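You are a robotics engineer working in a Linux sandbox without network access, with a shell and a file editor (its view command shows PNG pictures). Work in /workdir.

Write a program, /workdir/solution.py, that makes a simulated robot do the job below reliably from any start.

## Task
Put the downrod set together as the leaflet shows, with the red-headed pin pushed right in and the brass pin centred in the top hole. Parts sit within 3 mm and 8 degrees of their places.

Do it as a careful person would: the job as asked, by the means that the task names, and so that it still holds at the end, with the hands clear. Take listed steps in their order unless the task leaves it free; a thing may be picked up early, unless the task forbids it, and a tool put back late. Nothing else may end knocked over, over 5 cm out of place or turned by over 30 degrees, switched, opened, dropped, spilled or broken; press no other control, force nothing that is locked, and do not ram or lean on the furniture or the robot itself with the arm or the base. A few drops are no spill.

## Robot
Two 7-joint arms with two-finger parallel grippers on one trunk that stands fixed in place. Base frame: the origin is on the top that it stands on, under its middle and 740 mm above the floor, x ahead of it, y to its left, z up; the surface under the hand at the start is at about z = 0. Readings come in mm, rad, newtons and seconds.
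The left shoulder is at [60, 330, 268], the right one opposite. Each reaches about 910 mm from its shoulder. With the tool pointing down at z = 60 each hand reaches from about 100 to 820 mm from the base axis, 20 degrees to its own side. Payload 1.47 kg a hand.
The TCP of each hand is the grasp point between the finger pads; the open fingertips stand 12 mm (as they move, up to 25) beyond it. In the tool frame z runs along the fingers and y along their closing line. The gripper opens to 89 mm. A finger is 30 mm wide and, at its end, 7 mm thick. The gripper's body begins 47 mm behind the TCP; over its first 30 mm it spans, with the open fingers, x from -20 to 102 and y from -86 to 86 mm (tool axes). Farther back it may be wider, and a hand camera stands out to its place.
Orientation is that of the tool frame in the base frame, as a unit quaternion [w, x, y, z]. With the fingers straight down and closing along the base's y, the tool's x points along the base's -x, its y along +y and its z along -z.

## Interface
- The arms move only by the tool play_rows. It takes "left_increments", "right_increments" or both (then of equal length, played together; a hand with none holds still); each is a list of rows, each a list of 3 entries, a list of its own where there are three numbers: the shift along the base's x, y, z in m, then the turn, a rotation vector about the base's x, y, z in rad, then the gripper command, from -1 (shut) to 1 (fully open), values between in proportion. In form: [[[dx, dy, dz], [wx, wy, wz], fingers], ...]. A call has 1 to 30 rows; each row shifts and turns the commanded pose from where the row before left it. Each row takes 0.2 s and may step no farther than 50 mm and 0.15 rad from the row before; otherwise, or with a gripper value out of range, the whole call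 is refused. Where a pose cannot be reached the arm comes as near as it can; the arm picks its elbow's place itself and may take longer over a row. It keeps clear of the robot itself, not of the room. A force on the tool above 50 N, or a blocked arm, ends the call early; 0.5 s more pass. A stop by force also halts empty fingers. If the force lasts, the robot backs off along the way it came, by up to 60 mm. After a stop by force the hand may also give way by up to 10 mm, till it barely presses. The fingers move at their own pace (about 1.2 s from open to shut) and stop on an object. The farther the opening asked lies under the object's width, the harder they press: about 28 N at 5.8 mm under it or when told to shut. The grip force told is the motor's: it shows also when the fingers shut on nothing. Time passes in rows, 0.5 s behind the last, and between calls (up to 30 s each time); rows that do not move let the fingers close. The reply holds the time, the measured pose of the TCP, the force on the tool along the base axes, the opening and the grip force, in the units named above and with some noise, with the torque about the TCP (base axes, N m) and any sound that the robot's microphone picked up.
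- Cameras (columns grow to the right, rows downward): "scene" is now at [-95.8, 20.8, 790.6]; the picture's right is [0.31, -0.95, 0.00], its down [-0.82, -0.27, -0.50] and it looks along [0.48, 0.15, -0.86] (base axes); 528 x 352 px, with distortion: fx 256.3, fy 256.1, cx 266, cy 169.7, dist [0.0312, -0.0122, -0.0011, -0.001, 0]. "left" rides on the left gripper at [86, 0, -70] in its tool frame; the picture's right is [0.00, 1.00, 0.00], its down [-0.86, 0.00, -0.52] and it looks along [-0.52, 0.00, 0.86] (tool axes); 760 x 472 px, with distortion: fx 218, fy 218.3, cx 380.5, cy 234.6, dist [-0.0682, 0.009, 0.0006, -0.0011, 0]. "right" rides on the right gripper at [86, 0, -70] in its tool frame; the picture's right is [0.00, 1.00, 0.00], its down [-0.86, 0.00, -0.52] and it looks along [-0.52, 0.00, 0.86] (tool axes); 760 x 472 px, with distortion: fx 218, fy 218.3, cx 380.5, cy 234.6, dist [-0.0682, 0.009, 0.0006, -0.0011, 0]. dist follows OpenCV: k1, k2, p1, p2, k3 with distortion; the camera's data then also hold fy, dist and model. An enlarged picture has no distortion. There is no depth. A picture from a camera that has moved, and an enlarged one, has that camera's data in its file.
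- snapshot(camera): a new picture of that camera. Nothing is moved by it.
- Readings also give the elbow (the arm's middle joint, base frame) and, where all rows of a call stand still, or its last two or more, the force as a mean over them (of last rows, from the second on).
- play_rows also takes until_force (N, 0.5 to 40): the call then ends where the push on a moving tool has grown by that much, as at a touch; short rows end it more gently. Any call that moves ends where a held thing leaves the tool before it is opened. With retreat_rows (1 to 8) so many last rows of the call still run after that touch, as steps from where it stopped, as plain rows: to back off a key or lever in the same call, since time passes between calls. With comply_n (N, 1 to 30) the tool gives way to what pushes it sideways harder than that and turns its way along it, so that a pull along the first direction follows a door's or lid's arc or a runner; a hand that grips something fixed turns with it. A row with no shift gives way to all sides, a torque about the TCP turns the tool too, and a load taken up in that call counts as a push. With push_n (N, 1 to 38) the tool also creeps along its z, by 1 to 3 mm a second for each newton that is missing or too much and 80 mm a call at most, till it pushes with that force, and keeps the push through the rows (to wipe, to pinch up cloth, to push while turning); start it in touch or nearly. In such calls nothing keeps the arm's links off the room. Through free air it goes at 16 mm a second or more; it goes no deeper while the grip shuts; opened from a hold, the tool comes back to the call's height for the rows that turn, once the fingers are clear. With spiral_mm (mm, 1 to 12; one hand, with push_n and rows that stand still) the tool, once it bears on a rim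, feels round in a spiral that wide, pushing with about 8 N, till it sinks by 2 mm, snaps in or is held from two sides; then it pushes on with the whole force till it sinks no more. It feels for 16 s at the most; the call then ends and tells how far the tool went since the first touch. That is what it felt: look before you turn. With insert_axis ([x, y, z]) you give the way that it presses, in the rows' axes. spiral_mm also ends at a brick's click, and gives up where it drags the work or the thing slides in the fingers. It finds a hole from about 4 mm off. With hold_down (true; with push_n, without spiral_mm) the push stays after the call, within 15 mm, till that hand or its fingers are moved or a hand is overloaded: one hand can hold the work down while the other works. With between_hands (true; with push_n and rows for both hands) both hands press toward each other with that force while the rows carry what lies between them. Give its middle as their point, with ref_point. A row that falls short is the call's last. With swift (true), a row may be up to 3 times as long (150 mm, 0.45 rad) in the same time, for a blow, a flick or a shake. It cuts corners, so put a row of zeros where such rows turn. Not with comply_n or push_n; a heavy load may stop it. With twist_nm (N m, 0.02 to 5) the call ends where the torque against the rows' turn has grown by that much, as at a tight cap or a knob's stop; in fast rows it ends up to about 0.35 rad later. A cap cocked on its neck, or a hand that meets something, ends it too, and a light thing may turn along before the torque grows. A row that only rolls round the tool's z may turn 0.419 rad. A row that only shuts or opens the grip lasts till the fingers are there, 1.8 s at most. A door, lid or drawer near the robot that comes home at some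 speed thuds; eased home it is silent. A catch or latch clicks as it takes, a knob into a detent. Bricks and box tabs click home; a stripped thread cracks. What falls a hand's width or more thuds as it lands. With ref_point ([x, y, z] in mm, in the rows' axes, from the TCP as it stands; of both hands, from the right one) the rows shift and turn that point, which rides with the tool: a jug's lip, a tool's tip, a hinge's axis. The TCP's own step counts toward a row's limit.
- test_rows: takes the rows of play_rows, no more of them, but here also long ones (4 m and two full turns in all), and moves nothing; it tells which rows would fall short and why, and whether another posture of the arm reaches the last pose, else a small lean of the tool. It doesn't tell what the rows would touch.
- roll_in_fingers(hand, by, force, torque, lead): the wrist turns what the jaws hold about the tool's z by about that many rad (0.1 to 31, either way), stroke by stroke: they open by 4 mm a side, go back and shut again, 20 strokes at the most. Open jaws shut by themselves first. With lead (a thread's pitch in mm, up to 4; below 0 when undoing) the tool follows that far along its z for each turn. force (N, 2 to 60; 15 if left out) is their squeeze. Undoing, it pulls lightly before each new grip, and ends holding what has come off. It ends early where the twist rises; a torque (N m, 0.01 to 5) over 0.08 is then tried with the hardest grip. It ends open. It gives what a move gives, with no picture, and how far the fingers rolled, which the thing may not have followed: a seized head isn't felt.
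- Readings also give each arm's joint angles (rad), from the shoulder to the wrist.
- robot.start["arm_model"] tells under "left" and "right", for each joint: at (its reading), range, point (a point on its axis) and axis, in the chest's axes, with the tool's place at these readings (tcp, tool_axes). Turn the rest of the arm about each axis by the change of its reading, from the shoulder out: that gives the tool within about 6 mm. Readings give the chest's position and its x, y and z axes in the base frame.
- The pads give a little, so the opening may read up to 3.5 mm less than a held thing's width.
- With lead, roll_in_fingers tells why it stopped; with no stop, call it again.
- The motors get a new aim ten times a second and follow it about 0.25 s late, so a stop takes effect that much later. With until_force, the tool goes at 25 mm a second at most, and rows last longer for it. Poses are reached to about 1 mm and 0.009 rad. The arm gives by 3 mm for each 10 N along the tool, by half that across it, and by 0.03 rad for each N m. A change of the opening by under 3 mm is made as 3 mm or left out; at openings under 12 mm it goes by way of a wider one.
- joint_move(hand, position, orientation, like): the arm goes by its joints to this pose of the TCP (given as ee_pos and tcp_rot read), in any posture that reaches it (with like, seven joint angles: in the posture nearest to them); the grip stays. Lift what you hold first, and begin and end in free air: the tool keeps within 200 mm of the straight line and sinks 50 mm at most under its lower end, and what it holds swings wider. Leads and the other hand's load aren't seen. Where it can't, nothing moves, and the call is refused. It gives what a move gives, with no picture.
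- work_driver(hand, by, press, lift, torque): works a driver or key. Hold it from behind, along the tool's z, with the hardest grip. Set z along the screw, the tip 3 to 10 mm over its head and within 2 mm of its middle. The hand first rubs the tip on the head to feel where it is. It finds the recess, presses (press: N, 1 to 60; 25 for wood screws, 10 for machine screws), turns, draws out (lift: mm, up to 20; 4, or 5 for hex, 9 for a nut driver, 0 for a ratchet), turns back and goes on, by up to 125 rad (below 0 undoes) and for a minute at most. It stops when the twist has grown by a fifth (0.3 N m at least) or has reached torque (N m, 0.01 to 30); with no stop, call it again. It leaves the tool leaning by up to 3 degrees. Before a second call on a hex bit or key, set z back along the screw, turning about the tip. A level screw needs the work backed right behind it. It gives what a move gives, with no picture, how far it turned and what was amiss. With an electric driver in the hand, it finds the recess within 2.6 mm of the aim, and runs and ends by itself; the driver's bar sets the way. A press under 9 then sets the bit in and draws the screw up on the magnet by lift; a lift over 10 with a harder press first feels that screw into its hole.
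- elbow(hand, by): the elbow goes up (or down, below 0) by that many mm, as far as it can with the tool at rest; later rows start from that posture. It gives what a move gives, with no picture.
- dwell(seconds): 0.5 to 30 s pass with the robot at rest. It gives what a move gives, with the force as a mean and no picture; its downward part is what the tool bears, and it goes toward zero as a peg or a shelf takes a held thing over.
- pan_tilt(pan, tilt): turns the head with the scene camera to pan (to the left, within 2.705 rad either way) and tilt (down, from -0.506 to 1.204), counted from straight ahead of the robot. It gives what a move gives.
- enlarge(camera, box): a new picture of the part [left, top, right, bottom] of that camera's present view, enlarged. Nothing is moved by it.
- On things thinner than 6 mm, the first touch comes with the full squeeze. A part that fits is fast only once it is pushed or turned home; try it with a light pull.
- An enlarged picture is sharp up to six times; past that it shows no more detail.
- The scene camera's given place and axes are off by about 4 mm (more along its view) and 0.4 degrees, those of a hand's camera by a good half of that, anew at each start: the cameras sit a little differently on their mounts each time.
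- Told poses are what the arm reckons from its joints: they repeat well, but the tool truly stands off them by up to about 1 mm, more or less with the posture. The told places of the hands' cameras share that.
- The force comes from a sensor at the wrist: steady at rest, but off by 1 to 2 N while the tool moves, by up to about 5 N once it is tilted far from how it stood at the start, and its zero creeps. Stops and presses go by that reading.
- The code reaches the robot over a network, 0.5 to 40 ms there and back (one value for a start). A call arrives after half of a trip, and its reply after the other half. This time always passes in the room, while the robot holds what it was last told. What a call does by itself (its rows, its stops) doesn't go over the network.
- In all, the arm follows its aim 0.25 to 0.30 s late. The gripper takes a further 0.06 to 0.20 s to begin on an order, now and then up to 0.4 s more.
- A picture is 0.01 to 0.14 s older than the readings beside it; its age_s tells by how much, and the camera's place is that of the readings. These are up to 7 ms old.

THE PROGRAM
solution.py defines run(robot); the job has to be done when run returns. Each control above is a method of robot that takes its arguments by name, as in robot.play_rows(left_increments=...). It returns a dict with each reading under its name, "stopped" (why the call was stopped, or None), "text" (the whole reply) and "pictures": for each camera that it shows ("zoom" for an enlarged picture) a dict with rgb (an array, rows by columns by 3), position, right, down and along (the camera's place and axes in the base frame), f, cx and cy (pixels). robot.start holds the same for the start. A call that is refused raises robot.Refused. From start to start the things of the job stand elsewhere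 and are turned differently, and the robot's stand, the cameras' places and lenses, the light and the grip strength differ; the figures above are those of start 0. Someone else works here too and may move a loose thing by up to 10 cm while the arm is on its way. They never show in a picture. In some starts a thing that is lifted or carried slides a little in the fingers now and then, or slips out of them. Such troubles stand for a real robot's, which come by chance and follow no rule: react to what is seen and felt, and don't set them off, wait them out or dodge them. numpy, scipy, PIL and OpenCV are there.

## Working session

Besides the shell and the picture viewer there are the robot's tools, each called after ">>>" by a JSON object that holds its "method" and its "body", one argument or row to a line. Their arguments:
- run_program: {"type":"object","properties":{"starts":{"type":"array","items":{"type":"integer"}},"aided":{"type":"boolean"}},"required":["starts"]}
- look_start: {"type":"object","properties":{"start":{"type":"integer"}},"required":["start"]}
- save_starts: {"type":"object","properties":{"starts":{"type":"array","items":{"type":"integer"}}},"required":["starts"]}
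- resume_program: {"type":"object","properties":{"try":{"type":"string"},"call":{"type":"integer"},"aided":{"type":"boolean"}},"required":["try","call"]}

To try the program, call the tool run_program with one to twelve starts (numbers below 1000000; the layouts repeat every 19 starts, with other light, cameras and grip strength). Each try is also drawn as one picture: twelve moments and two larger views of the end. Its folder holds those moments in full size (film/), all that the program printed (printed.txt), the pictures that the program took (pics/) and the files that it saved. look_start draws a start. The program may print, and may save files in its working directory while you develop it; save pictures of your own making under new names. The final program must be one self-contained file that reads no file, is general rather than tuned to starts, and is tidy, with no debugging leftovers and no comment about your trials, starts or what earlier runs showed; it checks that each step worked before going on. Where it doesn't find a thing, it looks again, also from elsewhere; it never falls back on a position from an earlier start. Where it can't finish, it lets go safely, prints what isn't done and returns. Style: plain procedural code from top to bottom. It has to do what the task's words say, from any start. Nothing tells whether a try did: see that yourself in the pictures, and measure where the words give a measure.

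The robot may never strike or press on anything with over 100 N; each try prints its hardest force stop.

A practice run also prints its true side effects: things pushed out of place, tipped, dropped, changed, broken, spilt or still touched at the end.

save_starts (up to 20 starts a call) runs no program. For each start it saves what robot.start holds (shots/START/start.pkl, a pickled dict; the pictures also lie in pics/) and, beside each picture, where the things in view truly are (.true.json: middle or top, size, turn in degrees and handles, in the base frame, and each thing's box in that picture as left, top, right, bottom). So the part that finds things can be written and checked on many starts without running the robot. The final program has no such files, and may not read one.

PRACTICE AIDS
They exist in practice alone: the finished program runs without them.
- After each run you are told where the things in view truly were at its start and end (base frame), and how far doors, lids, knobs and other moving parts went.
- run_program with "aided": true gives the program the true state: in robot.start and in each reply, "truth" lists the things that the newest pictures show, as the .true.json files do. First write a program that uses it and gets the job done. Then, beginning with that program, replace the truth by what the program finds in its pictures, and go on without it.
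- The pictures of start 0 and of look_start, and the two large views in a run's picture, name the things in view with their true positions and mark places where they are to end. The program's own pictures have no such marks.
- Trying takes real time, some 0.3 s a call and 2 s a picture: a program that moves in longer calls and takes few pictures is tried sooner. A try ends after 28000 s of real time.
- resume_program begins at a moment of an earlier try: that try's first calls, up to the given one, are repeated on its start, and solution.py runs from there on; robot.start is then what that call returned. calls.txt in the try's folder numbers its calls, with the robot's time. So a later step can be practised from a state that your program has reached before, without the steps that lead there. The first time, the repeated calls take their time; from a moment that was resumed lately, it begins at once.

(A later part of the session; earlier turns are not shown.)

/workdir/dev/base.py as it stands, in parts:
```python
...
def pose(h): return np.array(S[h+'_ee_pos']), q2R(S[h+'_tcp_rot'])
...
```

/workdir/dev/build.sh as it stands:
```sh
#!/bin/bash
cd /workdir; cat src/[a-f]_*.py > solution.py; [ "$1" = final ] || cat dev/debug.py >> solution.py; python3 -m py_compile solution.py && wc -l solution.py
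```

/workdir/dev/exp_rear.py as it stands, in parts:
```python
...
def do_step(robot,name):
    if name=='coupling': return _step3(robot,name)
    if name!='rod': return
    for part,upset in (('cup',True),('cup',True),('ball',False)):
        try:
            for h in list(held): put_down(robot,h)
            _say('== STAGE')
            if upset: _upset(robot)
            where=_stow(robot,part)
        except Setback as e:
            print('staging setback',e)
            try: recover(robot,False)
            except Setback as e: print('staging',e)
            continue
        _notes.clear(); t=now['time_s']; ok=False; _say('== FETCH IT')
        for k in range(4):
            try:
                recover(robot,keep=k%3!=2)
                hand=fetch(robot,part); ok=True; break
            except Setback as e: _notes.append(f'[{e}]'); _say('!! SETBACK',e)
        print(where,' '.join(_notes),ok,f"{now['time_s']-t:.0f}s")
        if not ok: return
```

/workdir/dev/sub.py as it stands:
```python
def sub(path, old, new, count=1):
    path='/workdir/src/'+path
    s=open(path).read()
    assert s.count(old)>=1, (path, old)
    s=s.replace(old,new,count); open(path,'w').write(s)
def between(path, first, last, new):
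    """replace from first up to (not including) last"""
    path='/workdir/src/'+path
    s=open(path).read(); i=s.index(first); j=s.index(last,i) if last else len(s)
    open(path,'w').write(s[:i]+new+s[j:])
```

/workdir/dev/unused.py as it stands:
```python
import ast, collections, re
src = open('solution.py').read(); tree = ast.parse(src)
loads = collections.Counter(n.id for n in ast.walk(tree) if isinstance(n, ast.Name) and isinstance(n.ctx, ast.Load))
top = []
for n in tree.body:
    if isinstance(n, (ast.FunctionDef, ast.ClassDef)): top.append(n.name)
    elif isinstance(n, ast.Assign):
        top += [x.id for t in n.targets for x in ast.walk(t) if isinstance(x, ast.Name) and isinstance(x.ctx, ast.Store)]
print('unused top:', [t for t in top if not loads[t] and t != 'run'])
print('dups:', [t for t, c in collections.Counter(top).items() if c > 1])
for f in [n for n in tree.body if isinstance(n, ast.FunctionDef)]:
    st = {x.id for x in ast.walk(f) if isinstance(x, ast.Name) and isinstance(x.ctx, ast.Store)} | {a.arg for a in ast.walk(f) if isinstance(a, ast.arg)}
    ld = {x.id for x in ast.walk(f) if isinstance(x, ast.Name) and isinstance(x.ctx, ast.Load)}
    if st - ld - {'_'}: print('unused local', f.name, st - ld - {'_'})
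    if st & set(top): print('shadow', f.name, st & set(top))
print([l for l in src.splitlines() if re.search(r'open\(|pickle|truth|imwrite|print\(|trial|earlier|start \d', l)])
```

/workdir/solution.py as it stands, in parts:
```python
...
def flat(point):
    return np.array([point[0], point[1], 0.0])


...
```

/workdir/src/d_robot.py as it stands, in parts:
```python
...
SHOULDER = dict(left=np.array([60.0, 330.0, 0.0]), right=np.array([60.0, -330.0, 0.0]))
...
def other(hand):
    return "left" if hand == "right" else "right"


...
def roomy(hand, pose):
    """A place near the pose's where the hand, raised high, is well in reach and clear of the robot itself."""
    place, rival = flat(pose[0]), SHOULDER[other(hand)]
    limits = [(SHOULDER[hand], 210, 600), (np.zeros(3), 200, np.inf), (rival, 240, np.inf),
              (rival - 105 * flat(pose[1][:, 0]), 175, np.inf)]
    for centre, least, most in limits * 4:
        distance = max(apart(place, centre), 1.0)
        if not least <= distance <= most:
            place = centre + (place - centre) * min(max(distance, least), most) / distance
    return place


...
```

```bash
cd /workdir && grep -v "  fit " runs/076_start17/log.txt | sed -n '/== FETCH IT/,$p' | cut -c1-200 | awk '/unreachable|no way/{n++; if(n>6) next} !/unreachable|no way/{n=0} {print}' | grep -v "attitude" | head -90
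```

```text
 212.3 == FETCH IT
 213.5 r recover<do_step 1 [250.1   0.  279.6] yaw -0 lean 0 F [-0.1, 0.0, 0.1] w 17.9 q [ 1.3 -0.3 -0.3  2.2 -0.1  1.3  1.1]  
 213.5   scan # 23 {'ring': [345.0, 210.0], 'cover': [218.0, 219.0], 'red': [173.0, -18.0], 'brass': [334.0, 136.0]} (array([291.16, -24.38]), 0)
 216.4 r search<recover 1 [239.7   0.2 260. ] yaw -0 lean 0 F [-0.1, 0.1, 0.1] w 17.9 q [ 1.4 -0.3 -0.3  2.3 -0.1  1.2  1.2]  
 216.4   scan # 24 {'ring': [345.0, 210.0], 'cover': [218.0, 219.0], 'red': [173.0, -18.0], 'brass': [334.0, 136.0]} (array([291.09, -24.54]), 0)
 222.3 r search<recover 12 [240.1   0.2 260.4] yaw 86 lean 0 F [-0.3, 0.2, 0.3] w 17.9 q [ 1.6 -0.4 -0.5  2.3 -0.2  1.2 -0.3]  
 223.2   scan # 25 {'ball': [424.0, 115.0], 'red': [172.0, -18.0], 'brass': [333.0, 136.0]} (array([289.96, -24.13]), 0)
 230.7 r search<recover 24 [240.2  -0.1 259.9] yaw -86 lean 0 F [-0.2, 0.1, 0.3] w 17.9 q [ 1.2 -0.3 -0.1  2.3 -0.   1.2  2.6]  
 230.7   scan # 26 {'ball': [425.0, 115.0], 'red': [173.0, -18.0], 'brass': [334.0, 135.0]} (array([290.92, -25.67]), 0)
 236.0 r search<recover 12 [350.3  -0.6 380.3] yaw 0 lean 0 F [-0.6, 0.0, 0.2] w 17.9 q [ 1.2 -0.1 -0.3  1.7 -0.   1.5  0.9]  
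 236.0   scan # 27 {'ring': [346.0, 210.0], 'cover': [218.0, 219.0], 'ball': [425.0, 115.0], 'red': [173.0, -18.0], 'brass': [334.0, 136.0]} (array([292.08, -24.69]), 0)
 244.6 r park<search 22 [ 370.5 -548.   340.1] yaw -150 lean 0 F [-0.2, 0.3, 0.3] w 20.8 q [ 0.4 -0.5 -0.8  2.  -0.3  1.5  2.3]  
 245.8   elbow [-0.1 -0.4 -0.4  2.1 -0.1  1.4  2.1] [-0.34  0.27  0.17]
 251.0 l search<recover 21 [350.5 280.2 379.8] yaw 0 lean 0 F [-0.4, -0.2, 0.0] w 19.8 q [ 0.4 -0.6 -0.1  2.1 -0.1  1.6  0.3]  
 251.0   scan # 28 {'ring': [345.0, 209.0], 'cover': [218.0, 219.0], 'ball': [424.0, 113.0], 'red': [172.0, -19.0], 'brass': [334.0, 136.0], 'rod': [370.0, 355.0]} (array([290.89, -23.99]), 0)
 257.9 l park<search 21 [371.3 547.7 340.2] yaw 150 lean 0 F [-0.2, -0.4, 0.1] w 19.8 q [-0.4 -0.3 -0.2  2.1 -0.1  1.4  2.1]  
 263.1 r search<recover 21 [ 349.9 -280.1  380.1] yaw 0 lean 0 F [-0.2, -0.1, 0.1] w 20.8 q [ 0.6 -0.6 -0.3  2.1 -0.2  1.6  0.3]  
 263.1   scan # 29 {'red': [172.0, -17.0], 'brass': [333.0, 135.0]} (array([290.82, -26.41]), 0)
 267.3 r search<recover 8 [ 250.1 -120.6  260.2] yaw -0 lean 0 F [-0.2, 0.2, 0.4] w 20.8 q [ 0.7 -0.7  0.1  2.5  0.1  1.3  0.8]  
 267.3   scan # 30 {'red': [172.0, -17.0], 'brass': [333.0, 136.0]} (array([290.46, -24.98]), 0)
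 274.1 r park<search 21 [ 370.6 -548.5  339.6] yaw -150 lean 0 F [-0.1, 0.3, 0.3] w 20.8 q [-0.3 -0.4 -0.3  2.1 -0.1  1.4  2.1]  
 279.3 l search<recover 21 [250.2 120.5 260.2] yaw -0 lean 0 F [-0.1, -0.1, -0.2] w 19.8 q [ 0.6 -0.7  0.2  2.5  0.1  1.3  0.7]  
 279.3   scan # 31 {'ring': [345.0, 209.0], 'cover': [217.0, 219.0], 'red': [172.0, -19.0], 'brass': [333.0, 136.0]} (array([290.01, -24.77]), 0)
 286.3 l park<search 21 [370.8 548.  339.6] yaw 149 lean 0 F [-0.3, -0.1, -0.1] w 19.8 q [-0.4 -0.3 -0.2  2.1 -0.1  1.4  2.1]  
 291.5 r search<recover 21 [ 275.7 -409.3  260.3] yaw -0 lean 0 F [-0.1, 0.0, 0.2] w 20.8 q [ 0.3 -1.  -0.5  2.6 -0.4  1.5  0.1]  
 292.7   elbow [-0.  -0.9 -0.2  2.6 -0.2  1.4 -0.1] [-0.08  0.05  0.01]
 292.7   scan # 32 {} (array([290.01, -24.77]), 0)
 298.5 r park<search 21 [ 371.  -547.9  339.8] yaw -150 lean 0 F [-0.2, 0.1, 0.2] w 20.8 q [-0.7 -0.3  0.   2.1  0.   1.4  2. ]  
 303.7 l search<recover 21 [276.3 409.6 260.5] yaw 0 lean 0 F [-0.3, -0.1, 0.3] w 19.8 q [ 0.2 -1.  -0.4  2.6 -0.3  1.5  0.1]  
 304.8   elbow [ 0.  -0.9 -0.3  2.6 -0.2  1.4 -0.1] [ 0.04 -0.14  0.35]
 304.8   scan # 33 {'ring': [345.0, 209.0], 'cover': [218.0, 219.0], 'brass': [334.0, 136.0], 'rod': [370.0, 354.0]} (array([290.01, -24.77]), 0)
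 312.0 l search<recover 27 [ 429.6 -120.6  260.5] yaw -0 lean 0 F [-0.4, 0.0, -0.1] w 19.8 q [ 0.6  0.4  0.3  1.5 -0.1  1.3  1. ]  
 312.0   scan # 34 {'ring': [344.0, 209.0], 'ball': [423.0, 114.0], 'brass': [332.0, 135.0]} (array([290.72, -25.81]), 0)
 315.6 l search<recover 9 [429.5 119.7 260.1] yaw -0 lean 0 F [-0.4, 0.0, 0.0] w 19.8 q [ 0.3 -0.2  0.2  2.1  0.   1.2  0.5]  
 315.6   scan # 35 {'ring': [345.0, 209.0], 'ball': [423.0, 114.0], 'brass': [333.0, 136.0]} (array([291.16, -24.53]), 0)
 321.5 l park<search 21 [370.6 548.1 340.3] yaw 150 lean 0 F [-0.2, -0.1, 0.0] w 19.8 q [-0.3 -0.3 -0.2  2.1 -0.1  1.4  2.1]  
 326.7 r search<recover 21 [ 430.3 -400.   259.7] yaw 0 lean 0 F [-0.2, 0.0, 0.6] w 20.8 q [-0.1 -0.3 -0.1  2.3 -0.   1.2 -0.2]  
 326.7   scan # 36 {} (array([290.83, -27.83]), 0)
 332.6 r park<search 21 [ 370.8 -548.   340.4] yaw -150 lean 0 F [-0.2, 0.2, 0.5] w 20.8 q [-0.6 -0.3  0.   2.1  0.   1.4  2. ]  
 337.8 l search<recover 21 [429.9 399.4 260.2] yaw 0 lean 0 F [-0.4, 0.1, 0.1] w 19.8 q [ 0.2 -0.3 -0.3  2.3 -0.1  1.2 -0.1]  
 337.8   scan # 37 {'ring': [346.0, 209.0], 'ball': [424.0, 112.0], 'brass': [334.0, 136.0]} (array([290.83, -27.83]), 0)
 343.6 l park<search 21 [371.5 547.7 340.2] yaw 150 lean 0 F [-0.4, -0.1, 0.2] w 19.8 q [-0.4 -0.3 -0.2  2.1 -0.1  1.4  2.1]  
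 351.7 r search<recover 32 [ 250.  -120.   260.1] yaw 86 lean 0 F [-0.1, 0.3, 0.4] w 20.8 q [ 0.6 -0.7  0.2  2.5  0.1  1.3 -0.8]  
 351.7   scan # 38 {'red': [172.0, -18.0], 'cup': [17.0, -161.0]} (array([289.77, -24.46]), 0)
 362.1 r park<approach 32 [ 371.2 -547.5  340. ] yaw -150 lean 0 F [-0.3, 0.1, 0.4] w 20.8 q [-0.6 -0.3  0.   2.1  0.   1.4  2. ]  
 362.1   unreachable (row 22: the arm would meet the other arm/30) left [ -29.71 -161.43   61.73] yaw -90 lean 0
 362.1   unreachable (row 22: the arm would meet the other arm/30) left [ -29.71 -161.43   61.73] yaw -90 lean 0
 362.1   unreachable (row 22: the arm would meet the other arm/30) left [ -29.71 -161.43   61.73] yaw -90 lean 0
 362.1   no way right [ -86.08 -189.    206.73] yaw 105 strain 9 room 30.0 from room 30.0
 362.1   unreachable (row 22: the arm would meet the other arm/30) left [ -23.48 -138.18   61.73] yaw -120 lean 0
 362.1   unreachable (row 22: the arm would meet the other arm/30) left [ -23.48 -138.18   61.73] yaw -120 lean 0
 374.4 r approach<close_in 37 [  30.  -157.8  207.3] yaw 105 lean 0 F [-0.2, 0.1, 0.5] w 24.0 q [ 1.3 -1.3  0.3  2.9  0.3  1.5 -0.5]  
 374.4   scan # 39 {'red': [173.0, -18.0], 'cup': [16.0, -161.0]} (array([289.77, -24.46]), 0)
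 381.3 r approach<close_in 4 [ -28.1 -173.6  106.5] yaw 105 lean 0 F [-0.4, 0.2, 0.6] w 24.0 q [ 1.7 -1.1  0.5  3.1  0.5  1.1 -0.1]  
 382.9   take cup {'cost': 0.0, 'room': 28.6, 'direct': 1.0}
 385.6 r move<take 1 [ -28.  -172.5  106.7] yaw 105 lean 0 F [-0.2, -0.1, 0.6] w 24.0 q [ 1.7 -1.1  0.5  3.1  0.5  1.1 -0.1]  
 389.2 r feel<take 10 [ -28.5 -172.2   60.9] yaw 105 lean 0 F [-0.1, 0.1, 0.6] w 24.0 q [ 2.7 -1.2 -1.   3.2 -1.   1.2  0.9]  
 391.2 r grip<take 2 [ -28.5 -172.3   61.1] yaw 105 lean 0 F [0.0, -0.4, 1.3] w 5.8 q [ 2.7 -1.2 -1.   3.2 -1.   1.2  0.9]  
 393.0 r move<back_off 4 [ -28.5 -172.5  106. ] yaw 105 lean 0 F [-0.2, 0.1, -0.6] w 5.8 q [ 2.7 -1.3 -0.8  3.1 -0.8  1.4  0.9]  
 393.0   no way right [ 208.5  -136.51  117.64] yaw 42 strain 0 room 30.0 from room 28.2
 393.0   no way right [ 229.47 -125.24  117.64] yaw 12 strain 1 room 30.0 from room 28.2
 393.0   no way right [ 253.26 -125.97  117.64] yaw -18 strain 1 room 30.0 from room 28.2
 393.0   no way right [ 248.5  -136.51  117.64] yaw 42 strain 0 room 30.0 from room 28.2
 393.0   no way right [ 273.49 -138.5   117.64] yaw -48 strain 1 room 30.0 from room 28.2
 393.0   no way right [ 235.97 -156.74  117.64] yaw 72 strain 1 room 30.0 from room 28.2
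 426.2 r recover<do_step 11 [ -28.  -172.7  279.3] yaw 105 lean 0 F [-0.4, 0.1, -0.4] w 5.8 q [ 2.6 -1.2 -0.3  2.7 -0.3  1.6  0.6]  
 426.2   scan # 43 {'red': [173.0, -18.0]} (array([289.77, -24.46]), 0)
 426.2   no way right [ 217.69 -129.8   118.55] yaw 27 strain 1 room 30.0 from room 28.1
 426.2   no way right [ 240.78 -124.03  118.55] yaw -3 strain 1 room 30.0 from room 28.1
 426.2   no way right [ 263.66 -130.58  118.55] yaw -33 strain 1 room 30.0 from room 28.1
 426.2   no way right [ 248.05 -136.94  118.55] yaw 42 strain 0 room 30.0 from room 28.1
 426.2   no way right [ 280.2  -147.69  118.55] yaw -63 strain 1 room 30.0 from room 28.1
 426.2   no way right [ 235.8  -157.35  118.55] yaw 72 strain 1 room 30.0 from room 28.1
 488.2 r recover<do_step 1 [ -28.2 -172.6  279.9] yaw 105 lean 0 F [-0.2, 0.1, -0.6] w 5.8 q [ 2.6 -1.2 -0.3  2.7 -0.3  1.6  0.6]  
 488.2   scan # 46 {'red': [173.0, -18.0]} (array([289.77, -24.46]), 0)
 488.2   no way right [ 217.06 -129.95  119.11] yaw 27 strain 1 room 30.0 from room 28.0
 488.2   no way right [ 240.16 -123.85  119.11] yaw -3 strain 1 room 30.0 from room 28.0
 488.2   no way right [ 263.21 -130.11  119.11] yaw -33 strain 1 room 30.0 from room 28.0
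 488.2   no way right [ 280.05 -147.06  119.11] yaw -63 strain 1 room 30.0 from room 28.0
 488.2   no way right [ 247.48 -137.25  119.11] yaw 42 strain 0 room 30.0 from room 28.0
 488.2   no way right [ 280.16 -123.85  119.11] yaw -3 strain 1 room 30.0 from room 28.0
 559.9 r feel<finish 56 [ -28.3 -172.    60.9] yaw 105 lean 0 F [-0.4, 0.1, 1.0] w 5.8 q [ 2.7 -1.2 -1.1  3.2 -1.1  1.2  0.9] stopped in row 16 (right hand): the force on the tool changed by as much a
 561.6 r grip<let_go 2 [ -28.3 -172.    60.9] yaw 105 lean 0 F [-0.2, 0.3, 0.4] w 17.9 q [ 2.7 -1.2 -1.1  3.2 -1.1  1.2  0.9]  
 563.6 r move<back_off 5 [ -27.9 -172.4  120.4] yaw 105 lean 0 F [-0.2, 0.0, 0.4] w 17.9 q [ 2.8 -1.4 -0.8  3.1 -0.8  1.5  0.9]  
 574.1 r park<finish 11 [ -86.4 -180.6  339.5] yaw 105 lean 0 F [-0.1, 0.2, 0.4] w 20.8 q [ 2.6 -0.9 -0.1  2.4 -0.1  1.7  0.7]  
```

```bash
cd /workdir && PYTHONPATH=dev:$PYTHONPATH python3 - <<'E'
from sub import *
sub('d_robot.py','''    """A place near the pose's where the hand, raised high, is well in reach and clear of the robot itself."""
    place, rival = flat(pose[0]), SHOULDER[other(hand)]
''','''    """A place near the pose's where the hand, raised high, is well in reach, before the robot and clear of it."""
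    place, rival = flat(pose[0]), SHOULDER[other(hand)]
    place[0] = max(place[0], rival[0])
''')
E
sed -i "s/            if upset: _upset(robot)/            for _ in range(2*upset):\n                _upset(robot); search(robot,['cup'])\n                if parts['cup'][1][2,2]<0: break/; s/(('cup',True),('cup',True),('ball',False))/(('cup',False),('ball',False),('cup',True))/" dev/exp_rear.py; dev/build.sh && cat dev/exp_rear.py >> solution.py && python3 -m py_compile solution.py
```

```text
2223 solution.py
```

>>> {"method": "run_program", "body": {
  "starts": [0,7,10,13,17,18]
}}

```text
start 0: the program ran to its end; ended at 520 s after 281 calls; force stops 0; side effects: none; picture: runs/077_start0/film.png
truly, at the start (base frame, mm): motor coupling middle [408.0, 221.0, 18.0], turned -171.0 degrees; short downrod middle [370.0, 405.0, 73.0], turned -60.0 degrees; red-headed pin middle [428.0, 70.0, 5.0], turned -121.0 degrees; coupling cover middle [204.0, 430.0, 23.0], turned 135.0 degrees; trim ring middle [300.0, 315.0, 6.0], turned 62.0 degrees; ceiling cup middle [410.0, -83.0, 23.0], turned -43.0 degrees; hanger ball middle [190.0, 142.0, 15.0], turned -90.0 degrees; brass pin middle [302.0, 55.0, 6.0], turned -131.0 degrees; downrod leaflet middle [613.0, 196.0, 133.0], turned -93.0 degrees
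truly, at the end (base frame, mm): motor coupling middle [220.0, -121.0, 18.0], turned 105.0 degrees; short downrod middle [370.0, 405.0, 73.0], turned -60.0 degrees; red-headed pin middle [428.0, 70.0, 5.0], turned -121.0 degrees; coupling cover middle [204.0, 430.0, 23.0], turned 135.0 degrees; trim ring middle [300.0, 315.0, 6.0], turned 62.0 degrees; ceiling cup middle [341.0, 179.0, 23.0], turned -114.0 degrees; hanger ball middle [149.0, 111.0, 15.0], turned -113.0 degrees; brass pin middle [302.0, 55.0, 6.0], turned -131.0 degrees
(array([ 37., 182.,  28.]), np.float64(1.0)) cup left out@[ 36. 184.  23.]z1.00 True 211s
(array([ 43., 138.,  15.]), np.float64(1.0)) ball left out@[ 43. 138.  15.]z1.00 True 43s
staging setback the ceiling cup slipped out of the fingers
The downrod set is together.

start 7: the program ran to its end; ended at 920 s after 463 calls; force stops 0; side effects: none; picture: runs/077_start7/film.png
truly, at the start (base frame, mm): motor coupling middle [212.0, 96.0, 18.0], turned -106.0 degrees; short downrod middle [370.0, 255.0, 73.0], turned -60.0 degrees; red-headed pin middle [260.0, -115.0, 8.0], turned 177.0 degrees; coupling cover middle [351.0, 104.0, 23.0], turned -83.0 degrees; trim ring middle [161.0, 262.0, 6.0], turned 128.0 degrees; ceiling cup middle [377.0, -161.0, 23.0], turned -60.0 degrees; hanger ball middle [174.0, -109.0, 15.0], turned 143.0 degrees; brass pin middle [389.0, 13.0, 3.0], turned -37.0 degrees; downrod leaflet middle [596.0, -3.0, 133.0], turned -94.0 degrees
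truly, at the end (base frame, mm): motor coupling middle [191.0, 80.0, 18.0], turned -90.0 degrees; short downrod middle [370.0, 255.0, 73.0], turned -60.0 degrees; red-headed pin middle [260.0, -115.0, 8.0], turned 177.0 degrees; coupling cover middle [351.0, 104.0, 23.0], turned -83.0 degrees; trim ring middle [161.0, 262.0, 6.0], turned 128.0 degrees; ceiling cup middle [320.0, -21.0, 23.0], turned -8.0 degrees; hanger ball middle [160.0, -120.0, 15.0], turned -44.0 degrees; brass pin middle [389.0, 13.0, 3.0], turned -37.0 degrees
(array([  33., -173.,   24.]), np.float64(1.0)) cup right out@[  33. -174.   23.]z1.00 True 201s
(array([ 27., 136.,  15.]), np.float64(1.0)) ball right out@[ 26. 136.  15.]z1.00 True 38s
(array([   5., -128.,   26.]), np.float64(-1.0)) cup right IN@[   5. -127.   25.]z-1.00 cup right out@[357. -63.  23.]z1.00 True 259s
The downrod set is together.

start 10: the program ran to its end; ended at 603 s after 311 calls; force stops 0; side effects: none; picture: runs/077_start10/film.png
truly, at the start (base frame, mm): motor coupling middle [272.0, 62.0, 18.0], turned -144.0 degrees; short downrod middle [370.0, 255.0, 73.0], turned -60.0 degrees; red-headed pin middle [355.0, 8.0, 5.0], turned 95.0 degrees; coupling cover middle [401.0, -132.0, 23.0], turned 48.0 degrees; trim ring middle [118.0, 198.0, 6.0], turned 38.0 degrees; ceiling cup middle [213.0, -337.0, 23.0], turned -82.0 degrees; hanger ball middle [384.0, -278.0, 15.0], turned 34.0 degrees; brass pin middle [261.0, -54.0, 3.0], turned -43.0 degrees; downrod leaflet middle [581.0, -36.0, 133.0], turned -86.0 degrees
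truly, at the end (base frame, mm): motor coupling middle [268.0, 111.0, 18.0], turned -120.0 degrees; short downrod middle [370.0, 255.0, 73.0], turned -60.0 degrees; red-headed pin middle [456.0, 47.0, 5.0], turned 35.0 degrees; coupling cover middle [408.0, -102.0, 23.0], turned 43.0 degrees; trim ring middle [118.0, 198.0, 6.0], turned 38.0 degrees; ceiling cup middle [327.0, -44.0, 26.0], turned -34.0 degrees; hanger ball middle [290.0, -260.0, 15.0], turned -22.0 degrees; brass pin middle [288.0, -25.0, 3.0], turned -43.0 degrees
(array([   5., -161.,   24.]), np.float64(1.0)) cup left out@[   6. -160.   23.]z1.00 True 195s
(array([ 37., 126.,  16.]), np.float64(1.0)) ball right out@[ 37. 125.  15.]z1.00 True 42s
staging setback the ceiling cup slipped out of the fingers
The downrod set is together.

start 13: the program ran to its end; ended at 684 s after 345 calls; force stops 0; side effects: none; picture: runs/077_start13/film.png
truly, at the start (base frame, mm): motor coupling middle [353.0, -120.0, 18.0], turned -72.0 degrees; short downrod middle [370.0, 155.0, 73.0], turned -60.0 degrees; red-headed pin middle [188.0, -163.0, 5.0], turned 27.0 degrees; coupling cover middle [283.0, 61.0, 23.0], turned -179.0 degrees; trim ring middle [138.0, 82.0, 6.0], turned 71.0 degrees; ceiling cup middle [222.0, -397.0, 23.0], turned -82.0 degrees; hanger ball middle [233.0, -89.0, 15.0], turned 157.0 degrees; brass pin middle [429.0, -201.0, 3.0], turned 5.0 degrees; downrod leaflet middle [598.0, -75.0, 133.0], turned -84.0 degrees
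truly, at the end (base frame, mm): motor coupling middle [370.0, -59.0, 18.0], turned -105.0 degrees; short downrod middle [370.0, 155.0, 73.0], turned -60.0 degrees; red-headed pin middle [188.0, -163.0, 5.0], turned 27.0 degrees; coupling cover middle [288.0, 61.0, 23.0], turned -179.0 degrees; trim ring middle [138.0, 82.0, 6.0], turned 71.0 degrees; ceiling cup middle [252.0, 190.0, 23.0], turned -76.0 degrees; hanger ball middle [185.0, -42.0, 15.0], turned -144.0 degrees; brass pin middle [429.0, -201.0, 3.0], turned 5.0 degrees
(array([  22., -141.,   24.]), np.float64(1.0)) cup left out@[  22. -141.   23.]z1.00 True 200s
staging setback the hanger ball slipped out of the fingers
(array([  41., -168.,   27.]), np.float64(1.0)) cup right out@[  39. -169.   23.]z1.00 True 104s
The downrod set is together.

start 17: the program ran to its end; ended at 525 s after 283 calls; force stops 0; side effects: none; picture: runs/077_start17/film.png
truly, at the start (base frame, mm): motor coupling middle [191.0, 104.0, 18.0], turned 108.0 degrees; short downrod middle [370.0, 355.0, 73.0], turned -60.0 degrees; red-headed pin middle [172.0, -18.0, 5.0], turned 27.0 degrees; coupling cover middle [217.0, 219.0, 23.0], turned 30.0 degrees; trim ring middle [345.0, 209.0, 6.0], turned -10.0 degrees; ceiling cup middle [219.0, -118.0, 23.0], turned 66.0 degrees; hanger ball middle [424.0, 114.0, 15.0], turned -2.0 degrees; brass pin middle [333.0, 136.0, 3.0], turned -95.0 degrees; downrod leaflet middle [593.0, 36.0, 133.0], turned -98.0 degrees
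truly, at the end (base frame, mm): motor coupling middle [211.0, 80.0, 18.0], turned 165.0 degrees; short downrod middle [370.0, 355.0, 73.0], turned -60.0 degrees; red-headed pin middle [172.0, -18.0, 5.0], turned 27.0 degrees; coupling cover middle [217.0, 219.0, 23.0], turned 30.0 degrees; trim ring middle [345.0, 209.0, 6.0], turned -10.0 degrees; ceiling cup middle [237.0, -173.0, 23.0], turned 54.0 degrees; hanger ball middle [401.0, 110.0, 15.0], turned -3.0 degrees; brass pin middle [333.0, 136.0, 3.0], turned -95.0 degrees
(array([  30., -157.,   24.]), np.float64(1.0)) cup left out@[  30. -156.   23.]z1.00 True 200s
(array([  16., -140.,   16.]), np.float64(1.0)) ball left out@[  16. -140.   15.]z1.00 True 52s
staging setback staging: no place
The downrod set is together.

start 18: the program ran to its end; ended at 565 s after 302 calls; force stops 0; side effects: none; picture: runs/077_start18/film.png
truly, at the start (base frame, mm): motor coupling middle [323.0, -20.0, 18.0], turned 124.0 degrees; short downrod middle [370.0, 255.0, 73.0], turned -60.0 degrees; red-headed pin middle [158.0, -212.0, 5.0], turned 130.0 degrees; coupling cover middle [145.0, 72.0, 23.0], turned 5.0 degrees; trim ring middle [416.0, 322.0, 6.0], turned -20.0 degrees; ceiling cup middle [370.0, -281.0, 23.0], turned 81.0 degrees; hanger ball middle [252.0, 73.0, 15.0], turned 74.0 degrees; brass pin middle [332.0, -117.0, 6.0], turned -94.0 degrees; downrod leaflet middle [608.0, 120.0, 133.0], turned -98.0 degrees
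truly, at the end (base frame, mm): motor coupling middle [371.0, 132.0, 18.0], turned -120.0 degrees; short downrod middle [370.0, 255.0, 73.0], turned -60.0 degrees; red-headed pin middle [158.0, -212.0, 5.0], turned 130.0 degrees; coupling cover middle [145.0, 72.0, 23.0], turned 5.0 degrees; trim ring middle [416.0, 322.0, 6.0], turned -20.0 degrees; ceiling cup middle [232.0, -20.0, 23.0], turned -21.0 degrees; hanger ball middle [241.0, 170.0, 15.0], turned 27.0 degrees; brass pin middle [332.0, -117.0, 6.0], turned -94.0 degrees
(array([ 40., 140.,  24.]), np.float64(1.0)) cup left out@[ 40. 140.  23.]z1.00 True 46s
(array([  36., -140.,   16.]), np.float64(1.0)) ball left out@[  36. -138.   15.]z1.00 True 40s
staging setback the left arm fell short of its pose
staging the left arm fell short of its pose
The downrod set is together.
```

```bash
cd /workdir; grep -v "  fit \|attitude" runs/077_start18/log.txt | tail -22 | cut -c1-190; dev/build.sh final; python3 dev/unused.py; awk 'length>120' solution.py; diff dev/final_070.py solution.py; cp solution.py dev/final_078.py; rm -rf src_bak_078; cp -r src src_bak_078
```

```text
 492.2   unreachable (row 18: the arm is stretched/18) left [ 232.37 -332.26  260.  ] yaw 57 lean 0
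 499.6 l search<do_step 18 [ 232.2 -329.9  260.9] yaw -57 lean 1 F [-0.1, -0.3, 0.1] w 18.8 q [ 1.2  1.1  0.7  0.4 -0.6  1.8  0.4]  
 500.5   scan # 49 {'brass': [334.0, -113.0], 'red': [158.0, -212.0]} (array([ 290.51, -126.78]), 0)
 511.9 l search<do_step 38 [275.6 408.2 259.4] yaw 0 lean 0 F [0.0, -0.3, 0.1] w 18.8 q [-0.3 -0.9 -0.   2.6 -0.   1.4 -0.3]  
 511.9   scan # 50 {'ring': [417.0, 322.0], 'cover': [146.0, 73.0], 'ball': [240.0, 170.0], 'cup': [175.0, 305.0]} (array([ 290.51, -126.78]), 0)
 518.7 l approach<close_in 11 [283.4 331.8 231.2] yaw -75 lean 31 F [0.1, -0.3, 0.0] w 24.0 q [ 0.1 -0.4 -0.1  2.4 -0.1  1.7 -1.2]  
 518.7   scan # 51 {'cup': [175.0, 306.0]} (array([ 290.51, -126.78]), 0)
 524.7 l approach<close_in 4 [232.5 315.3 131.6] yaw -75 lean 32 F [0.2, -0.3, 0.1] w 24.0 q [ 0.2 -0.4 -0.   2.7 -0.   1.4 -1.2]  
 524.7   take cup {'cost': 0.0, 'room': 22.1, 'direct': 1.0}
 528.0 l move<take 1 [234.2 315.4 133.4] yaw -75 lean 31 F [0.1, -0.1, 0.0] w 24.0 q [ 0.2 -0.4 -0.   2.7 -0.   1.4 -1.2]  
 532.7 l feel<take 19 [234.3 315.6  43.9] yaw -75 lean 31 F [0.1, -0.2, 0.0] w 24.0 q [ 0.2 -0.1 -0.   2.8 -0.   1.  -1.2]  
 534.7 l grip<take 2 [234.6 315.6  44. ] yaw -75 lean 31 F [1.3, -0.3, 0.2] w 5.6 q [ 0.2 -0.1 -0.   2.8 -0.   1.  -1.2]  
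 536.4 l move<back_off 4 [241.2 314.8  90.7] yaw -75 lean 29 F [13.3, -1.7, -4.1] w 7.6 q [ 0.2 -0.3 -0.   2.8 -0.   1.2 -1.2]  
 537.8 l grip<retreat 2 [241.2 314.8  90.7] yaw -75 lean 29 F [13.4, -1.6, -3.9] w 7.6 q [ 0.2 -0.3 -0.   2.8 -0.   1.2 -1.2]  
 539.1 l move<back_off 2 [241.6 315.4 110.5] yaw -75 lean 29 F [13.8, -0.8, -2.5] w 8.8 q [ 0.2 -0.4 -0.   2.8 -0.   1.3 -1.2]  
 541.7 l recover<do_step 8 [234.6 315.7 277.8] yaw -75 lean 31 F [0.2, -0.3, -0.7] w 5.6 q [ 0.2 -0.6 -0.   2.4 -0.   1.8 -1.2]  
 548.5 l put_down<finish 18 [268.8   6.  122.7] yaw -51 lean 8 F [-0.1, -0.3, -0.7] w 5.6 q [ 0.4 -0.   0.6  2.4  0.   0.9  0.1]  
 552.0 l move<put_down 1 [267.    8.9 119.9] yaw -51 lean 4 F [0.0, -0.3, -0.8] w 5.6 q [ 0.4 -0.1  0.6  2.4  0.1  0.8  0. ]  
 555.2 l feel<put_down 11 [266.7   8.8  69.2] yaw -51 lean 4 F [0.0, -0.3, -0.7] w 5.6 q [ 0.4  0.1  0.6  2.5 -0.   0.7  0.1]  
 556.9 l grip<let_go 2 [266.7   8.8  69.2] yaw -51 lean 4 F [-0.1, -0.3, 0.2] w 15.9 q [ 0.4  0.1  0.6  2.5 -0.   0.7  0.1]  
 558.9 l move<back_off 5 [266.3   8.6 129.3] yaw -51 lean 4 F [-0.1, -0.2, 0.0] w 15.9 q [ 0.4 -0.1  0.6  2.4  0.1  0.9  0. ]  
 565.2 l park<finish 27 [371.1 548.4 340.1] yaw 149 lean 0 F [-0.2, -0.3, 0.0] w 20.0 q [-0.6 -0.3 -0.   2.1 -0.   1.4  2. ]  
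2137 solution.py
unused top: []
dups: []
['            print(setback)', '        print(f"Nothing is done: {setback}")', '            print(f"{TITLES[to_do[0]]}: {setback}")', '    print("Not done: " + ", ".join(TITLES[name] for name in to_do) if to_do else "The downrod set is together.")']
472c472
<     mask = ((np.abs(ground[..., 0] - 350) < 370) & (np.abs(ground[..., 1]) < 720)).astype(np.uint8)
---
>     mask = ((np.abs(ground[..., 0] - 305) < 415) & (np.abs(ground[..., 1]) < 720)).astype(np.uint8)
496c496
<                  blue=(b > 1.5 * r) & (b > 1.2 * g))
---
>                  blue=(b > 1.5 * r) & (b > 1.2 * g), green=(g > 1.5 * r) & (g > 1.1 * b))
836c836
<     """A place near the pose's where the hand, raised high, is well in reach and clear of the robot itself."""
---
>     """A place near the pose's where the hand, raised high, is well in reach, before the robot and clear of it."""
837a838
>     place[0] = max(place[0], rival[0])
1152c1153
<     mask[cv2.dilate(tints["blue"], np.ones((11, 11), np.uint8)) > 0] = 0
---
>     mask[cv2.dilate(tints["blue"] | tints["green"], np.ones((11, 11), np.uint8)) > 0] = 0
1191a1193
>     places += [(100, y, 260, twist) for twist in (0, 1.0) for y in (-110, 110)]
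```

>>> {"method": "run_program", "body": {
  "starts": [381,382,383,384,385,386,387,388,389]
}}

```text
start 381: the program ran to its end; ended at 543 s after 356 calls; force stops 0; side effects: none; picture: runs/078_start381/film.png
truly, at the start (base frame, mm): motor coupling middle [355.0, 108.0, 18.0], turned -136.0 degrees; short downrod middle [320.0, 505.0, 73.0], turned -60.0 degrees; red-headed pin middle [175.0, 247.0, 5.0], turned -154.0 degrees; coupling cover middle [381.0, 234.0, 23.0], turned 45.0 degrees; trim ring middle [244.0, 553.0, 6.0], turned 120.0 degrees; ceiling cup middle [204.0, 15.0, 23.0], turned 81.0 degrees; hanger ball middle [280.0, 339.0, 15.0], turned -45.0 degrees; brass pin middle [301.0, 245.0, 3.0], turned 98.0 degrees; downrod leaflet middle [571.0, 237.0, 133.0], turned -91.0 degrees
truly, at the end (base frame, mm): motor coupling middle [228.0, -156.0, 18.0], turned -76.0 degrees; short downrod middle [228.0, -155.0, 78.0], turned 104.0 degrees; red-headed pin middle [230.0, -161.0, 22.0], turned -76.0 degrees; coupling cover middle [228.0, -156.0, 29.0], turned 1.0 degrees; trim ring middle [228.0, -156.0, 58.0], turned 62.0 degrees; ceiling cup middle [229.0, -156.0, 86.0], turned 82.0 degrees; hanger ball middle [228.0, -156.0, 81.0], turned -118.0 degrees; brass pin middle [229.0, -155.0, 133.0], turned 104.0 degrees; downrod leaflet middle [571.0, 237.0, 133.0], turned -91.0 degrees
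The downrod set is together.

start 382: the program ran to its end; ended at 868 s after 505 calls; force stops 0; side effects: none; picture: runs/078_start382/film.png
truly, at the start (base frame, mm): motor coupling middle [119.0, 84.0, 18.0], turned 83.0 degrees; short downrod middle [370.0, 455.0, 73.0], turned -60.0 degrees; red-headed pin middle [322.0, 177.0, 5.0], turned 22.0 degrees; coupling cover middle [418.0, 196.0, 23.0], turned -84.0 degrees; trim ring middle [359.0, 362.0, 6.0], turned -142.0 degrees; ceiling cup middle [356.0, -32.0, 23.0], turned 43.0 degrees; hanger ball middle [246.0, 332.0, 15.0], turned -148.0 degrees; brass pin middle [263.0, 257.0, 3.0], turned 166.0 degrees; downrod leaflet middle [616.0, 171.0, 133.0], turned -88.0 degrees
truly, at the end (base frame, mm): motor coupling middle [250.0, -191.0, 18.0], turned 120.0 degrees; short downrod middle [250.0, -191.0, 78.0], turned -59.0 degrees; red-headed pin middle [248.0, -187.0, 22.0], turned 121.0 degrees; coupling cover middle [250.0, -191.0, 29.0], turned -115.0 degrees; trim ring middle [250.0, -191.0, 58.0], turned 109.0 degrees; ceiling cup middle [250.0, -191.0, 86.0], turned -25.0 degrees; hanger ball middle [250.0, -191.0, 81.0], turned -129.0 degrees; brass pin middle [251.0, -192.0, 133.0], turned 121.0 degrees
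coupling: the coupling slipped out of the fingers
red-headed pin: the red-headed pin slipped out of the fingers
cover: the cover slipped out of the fingers
ceiling cup: the ceiling cup slipped out of the fingers
hanger ball: the hanger ball slipped out of the fingers
brass pin: the left arm fell short of its pose
The downrod set is together.

start 383: the program ran to its end; ended at 631 s after 408 calls; force stops 0; side effects: none; picture: runs/078_start383/film.png
truly, at the start (base frame, mm): motor coupling middle [227.0, 196.0, 18.0], turned 53.0 degrees; short downrod middle [370.0, 455.0, 73.0], turned -60.0 degrees; red-headed pin middle [106.0, 114.0, 5.0], turned -87.0 degrees; coupling cover middle [291.0, 329.0, 23.0], turned -115.0 degrees; trim ring middle [503.0, 412.0, 6.0], turned 3.0 degrees; ceiling cup middle [409.0, -92.0, 23.0], turned -4.0 degrees; hanger ball middle [418.0, 214.0, 15.0], turned -95.0 degrees; brass pin middle [440.0, 23.0, 3.0], turned 57.0 degrees; downrod leaflet middle [622.0, 146.0, 133.0], turned -91.0 degrees
truly, at the end (base frame, mm): motor coupling middle [220.0, -71.0, 18.0], turned 105.0 degrees; short downrod middle [220.0, -71.0, 78.0], turned -76.0 degrees; coupling cover middle [220.0, -71.0, 29.0], turned 158.0 degrees; trim ring middle [220.0, -71.0, 58.0], turned 166.0 degrees; ceiling cup middle [220.0, -71.0, 86.0], turned -47.0 degrees; hanger ball middle [220.0, -71.0, 81.0], turned -168.0 degrees; brass pin middle [220.0, -72.0, 133.0], turned -76.0 degrees
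trim ring: the trim ring slipped out of the fingers
The downrod set is together.

start 384: the program ran to its end; ended at 633 s after 421 calls; force stops 0; side effects: none; picture: runs/078_start384/film.png
truly, at the start (base frame, mm): motor coupling middle [257.0, 101.0, 18.0], turned -157.0 degrees; short downrod middle [320.0, 405.0, 73.0], turned -60.0 degrees; red-headed pin middle [247.0, -65.0, 5.0], turned -6.0 degrees; coupling cover middle [315.0, 220.0, 23.0], turned 87.0 degrees; trim ring middle [139.0, 194.0, 6.0], turned -4.0 degrees; ceiling cup middle [288.0, -121.0, 23.0], turned 177.0 degrees; hanger ball middle [354.0, 22.0, 15.0], turned -84.0 degrees; brass pin middle [306.0, -12.0, 3.0], turned 54.0 degrees; downrod leaflet middle [553.0, 253.0, 133.0], turned -83.0 degrees
truly, at the end (base frame, mm): motor coupling middle [298.0, 112.0, 18.0], turned 149.0 degrees; short downrod middle [298.0, 113.0, 78.0], turned -32.0 degrees; red-headed pin middle [302.0, 110.0, 22.0], turned -32.0 degrees; coupling cover middle [298.0, 112.0, 29.0], turned 58.0 degrees; trim ring middle [298.0, 112.0, 58.0], turned 25.0 degrees; ceiling cup middle [299.0, 112.0, 86.0], turned 133.0 degrees; hanger ball middle [298.0, 113.0, 81.0], turned -73.0 degrees; brass pin middle [298.0, 113.0, 133.0], turned -32.0 degrees; downrod leaflet middle [553.0, 253.0, 133.0], turned -83.0 degrees
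rod: the rod slipped out of the fingers
rod: the rod slipped out of the fingers
red-headed pin: the red-headed pin slipped out of the fingers
The downrod set is together.

start 385: the program ran to its end; ended at 529 s after 346 calls; force stops 0; side effects: none; picture: runs/078_start385/film.png
truly, at the start (base frame, mm): motor coupling middle [230.0, 341.0, 18.0], turned 80.0 degrees; short downrod middle [370.0, 355.0, 73.0], turned -60.0 degrees; red-headed pin middle [233.0, -134.0, 5.0], turned -26.0 degrees; coupling cover middle [136.0, 130.0, 23.0], turned 108.0 degrees; trim ring middle [173.0, 16.0, 6.0], turned 174.0 degrees; ceiling cup middle [343.0, -154.0, 23.0], turned -1.0 degrees; hanger ball middle [351.0, 176.0, 15.0], turned 52.0 degrees; brass pin middle [271.0, -46.0, 6.0], turned -100.0 degrees; downrod leaflet middle [597.0, 38.0, 133.0], turned -84.0 degrees
truly, at the end (base frame, mm): motor coupling middle [246.0, 172.0, 18.0], turned 73.0 degrees; short downrod middle [246.0, 172.0, 78.0], turned -108.0 degrees; coupling cover middle [246.0, 172.0, 29.0], turned 102.0 degrees; trim ring middle [246.0, 173.0, 58.0], turned 161.0 degrees; ceiling cup middle [246.0, 172.0, 86.0], turned 103.0 degrees; hanger ball middle [246.0, 173.0, 81.0], turned -39.0 degrees; brass pin middle [245.0, 173.0, 133.0], turned -108.0 degrees
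The downrod set is together.

start 386: the simulator could not run this start; take another

start 387: the program ran to its end; ended at 1380 s after 646 calls; force stops 0; side effects: none; picture: runs/078_start387/film.png
truly, at the start (base frame, mm): motor coupling middle [212.0, 96.0, 18.0], turned -106.0 degrees; short downrod middle [370.0, 255.0, 73.0], turned -60.0 degrees; red-headed pin middle [260.0, -115.0, 8.0], turned 177.0 degrees; coupling cover middle [351.0, 104.0, 23.0], turned -83.0 degrees; trim ring middle [161.0, 262.0, 6.0], turned 128.0 degrees; ceiling cup middle [377.0, -161.0, 23.0], turned -60.0 degrees; hanger ball middle [174.0, -109.0, 15.0], turned 143.0 degrees; brass pin middle [389.0, 13.0, 3.0], turned -37.0 degrees; downrod leaflet middle [596.0, -3.0, 133.0], turned -94.0 degrees
truly, at the end (base frame, mm): motor coupling middle [189.0, 80.0, 18.0], turned -90.0 degrees; short downrod middle [511.0, 143.0, 10.0], turned -5.0 degrees; red-headed pin middle [260.0, -115.0, 8.0], turned 177.0 degrees; coupling cover middle [346.0, 96.0, 23.0], turned -83.0 degrees; trim ring middle [161.0, 262.0, 6.0], turned 128.0 degrees; ceiling cup middle [377.0, -161.0, 23.0], turned -60.0 degrees; hanger ball middle [174.0, -109.0, 15.0], turned 143.0 degrees; brass pin middle [389.0, 13.0, 3.0], turned -37.0 degrees
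rod: the rod slipped out of the fingers
rod: the rod slipped out of the fingers
rod: could not get to the rod
rod: cannot find the rod
rod: could not get to the rod
rod: cannot find the rod
Not done: rod, red-headed pin, cover, trim ring, ceiling cup, hanger ball, brass pin

start 388: the program ran to its end; ended at 950 s after 465 calls; force stops 0; side effects: none; picture: runs/078_start388/film.png
truly, at the start (base frame, mm): motor coupling middle [310.0, 264.0, 18.0], turned -53.0 degrees; short downrod middle [320.0, 505.0, 73.0], turned -60.0 degrees; red-headed pin middle [207.0, -13.0, 5.0], turned 39.0 degrees; coupling cover middle [125.0, 441.0, 23.0], turned 2.0 degrees; trim ring middle [149.0, 225.0, 6.0], turned -144.0 degrees; ceiling cup middle [366.0, 85.0, 23.0], turned -73.0 degrees; hanger ball middle [426.0, 275.0, 15.0], turned 72.0 degrees; brass pin middle [100.0, 150.0, 3.0], turned 90.0 degrees; downrod leaflet middle [592.0, 300.0, 133.0], turned -93.0 degrees
truly, at the end (base frame, mm): motor coupling middle [249.0, -132.0, 18.0], turned -75.0 degrees; short downrod middle [249.0, -132.0, 78.0], turned 105.0 degrees; red-headed pin middle [247.0, -127.0, 22.0], turned 104.0 degrees; coupling cover middle [473.0, 491.0, 23.0], turned -50.0 degrees; trim ring middle [149.0, 225.0, 6.0], turned -144.0 degrees; ceiling cup middle [366.0, 85.0, 23.0], turned -73.0 degrees; hanger ball middle [426.0, 275.0, 15.0], turned 72.0 degrees; brass pin middle [100.0, 150.0, 3.0], turned 90.0 degrees; downrod leaflet middle [593.0, 300.0, 133.0], turned -93.0 degrees
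cover: the cover slipped out of the fingers
cover: cannot find the cover
cover: cannot find the cover
Not done: cover, trim ring, ceiling cup, hanger ball, brass pin

start 389: the program ran to its end; ended at 586 s after 377 calls; force stops 0; side effects: none; picture: runs/078_start389/film.png
truly, at the start (base frame, mm): motor coupling middle [112.0, -138.0, 18.0], turned 145.0 degrees; short downrod middle [370.0, 255.0, 73.0], turned -60.0 degrees; red-headed pin middle [262.0, -124.0, 16.0], turned -90.0 degrees; coupling cover middle [494.0, 356.0, 23.0], turned 30.0 degrees; trim ring middle [218.0, 241.0, 6.0], turned 129.0 degrees; ceiling cup middle [184.0, 63.0, 23.0], turned 36.0 degrees; hanger ball middle [447.0, 3.0, 15.0], turned -70.0 degrees; brass pin middle [305.0, 57.0, 3.0], turned -42.0 degrees; downrod leaflet middle [617.0, 3.0, 133.0], turned -90.0 degrees
truly, at the end (base frame, mm): motor coupling middle [356.0, -47.0, 18.0], turned 134.0 degrees; short downrod middle [355.0, -47.0, 78.0], turned -46.0 degrees; red-headed pin middle [352.0, -43.0, 22.0], turned 134.0 degrees; coupling cover middle [356.0, -47.0, 29.0], turned -30.0 degrees; trim ring middle [355.0, -47.0, 58.0], turned 102.0 degrees; ceiling cup middle [356.0, -46.0, 86.0], turned 67.0 degrees; hanger ball middle [356.0, -47.0, 81.0], turned -132.0 degrees; brass pin middle [355.0, -47.0, 133.0], turned 134.0 degrees
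The downrod set is together.
```

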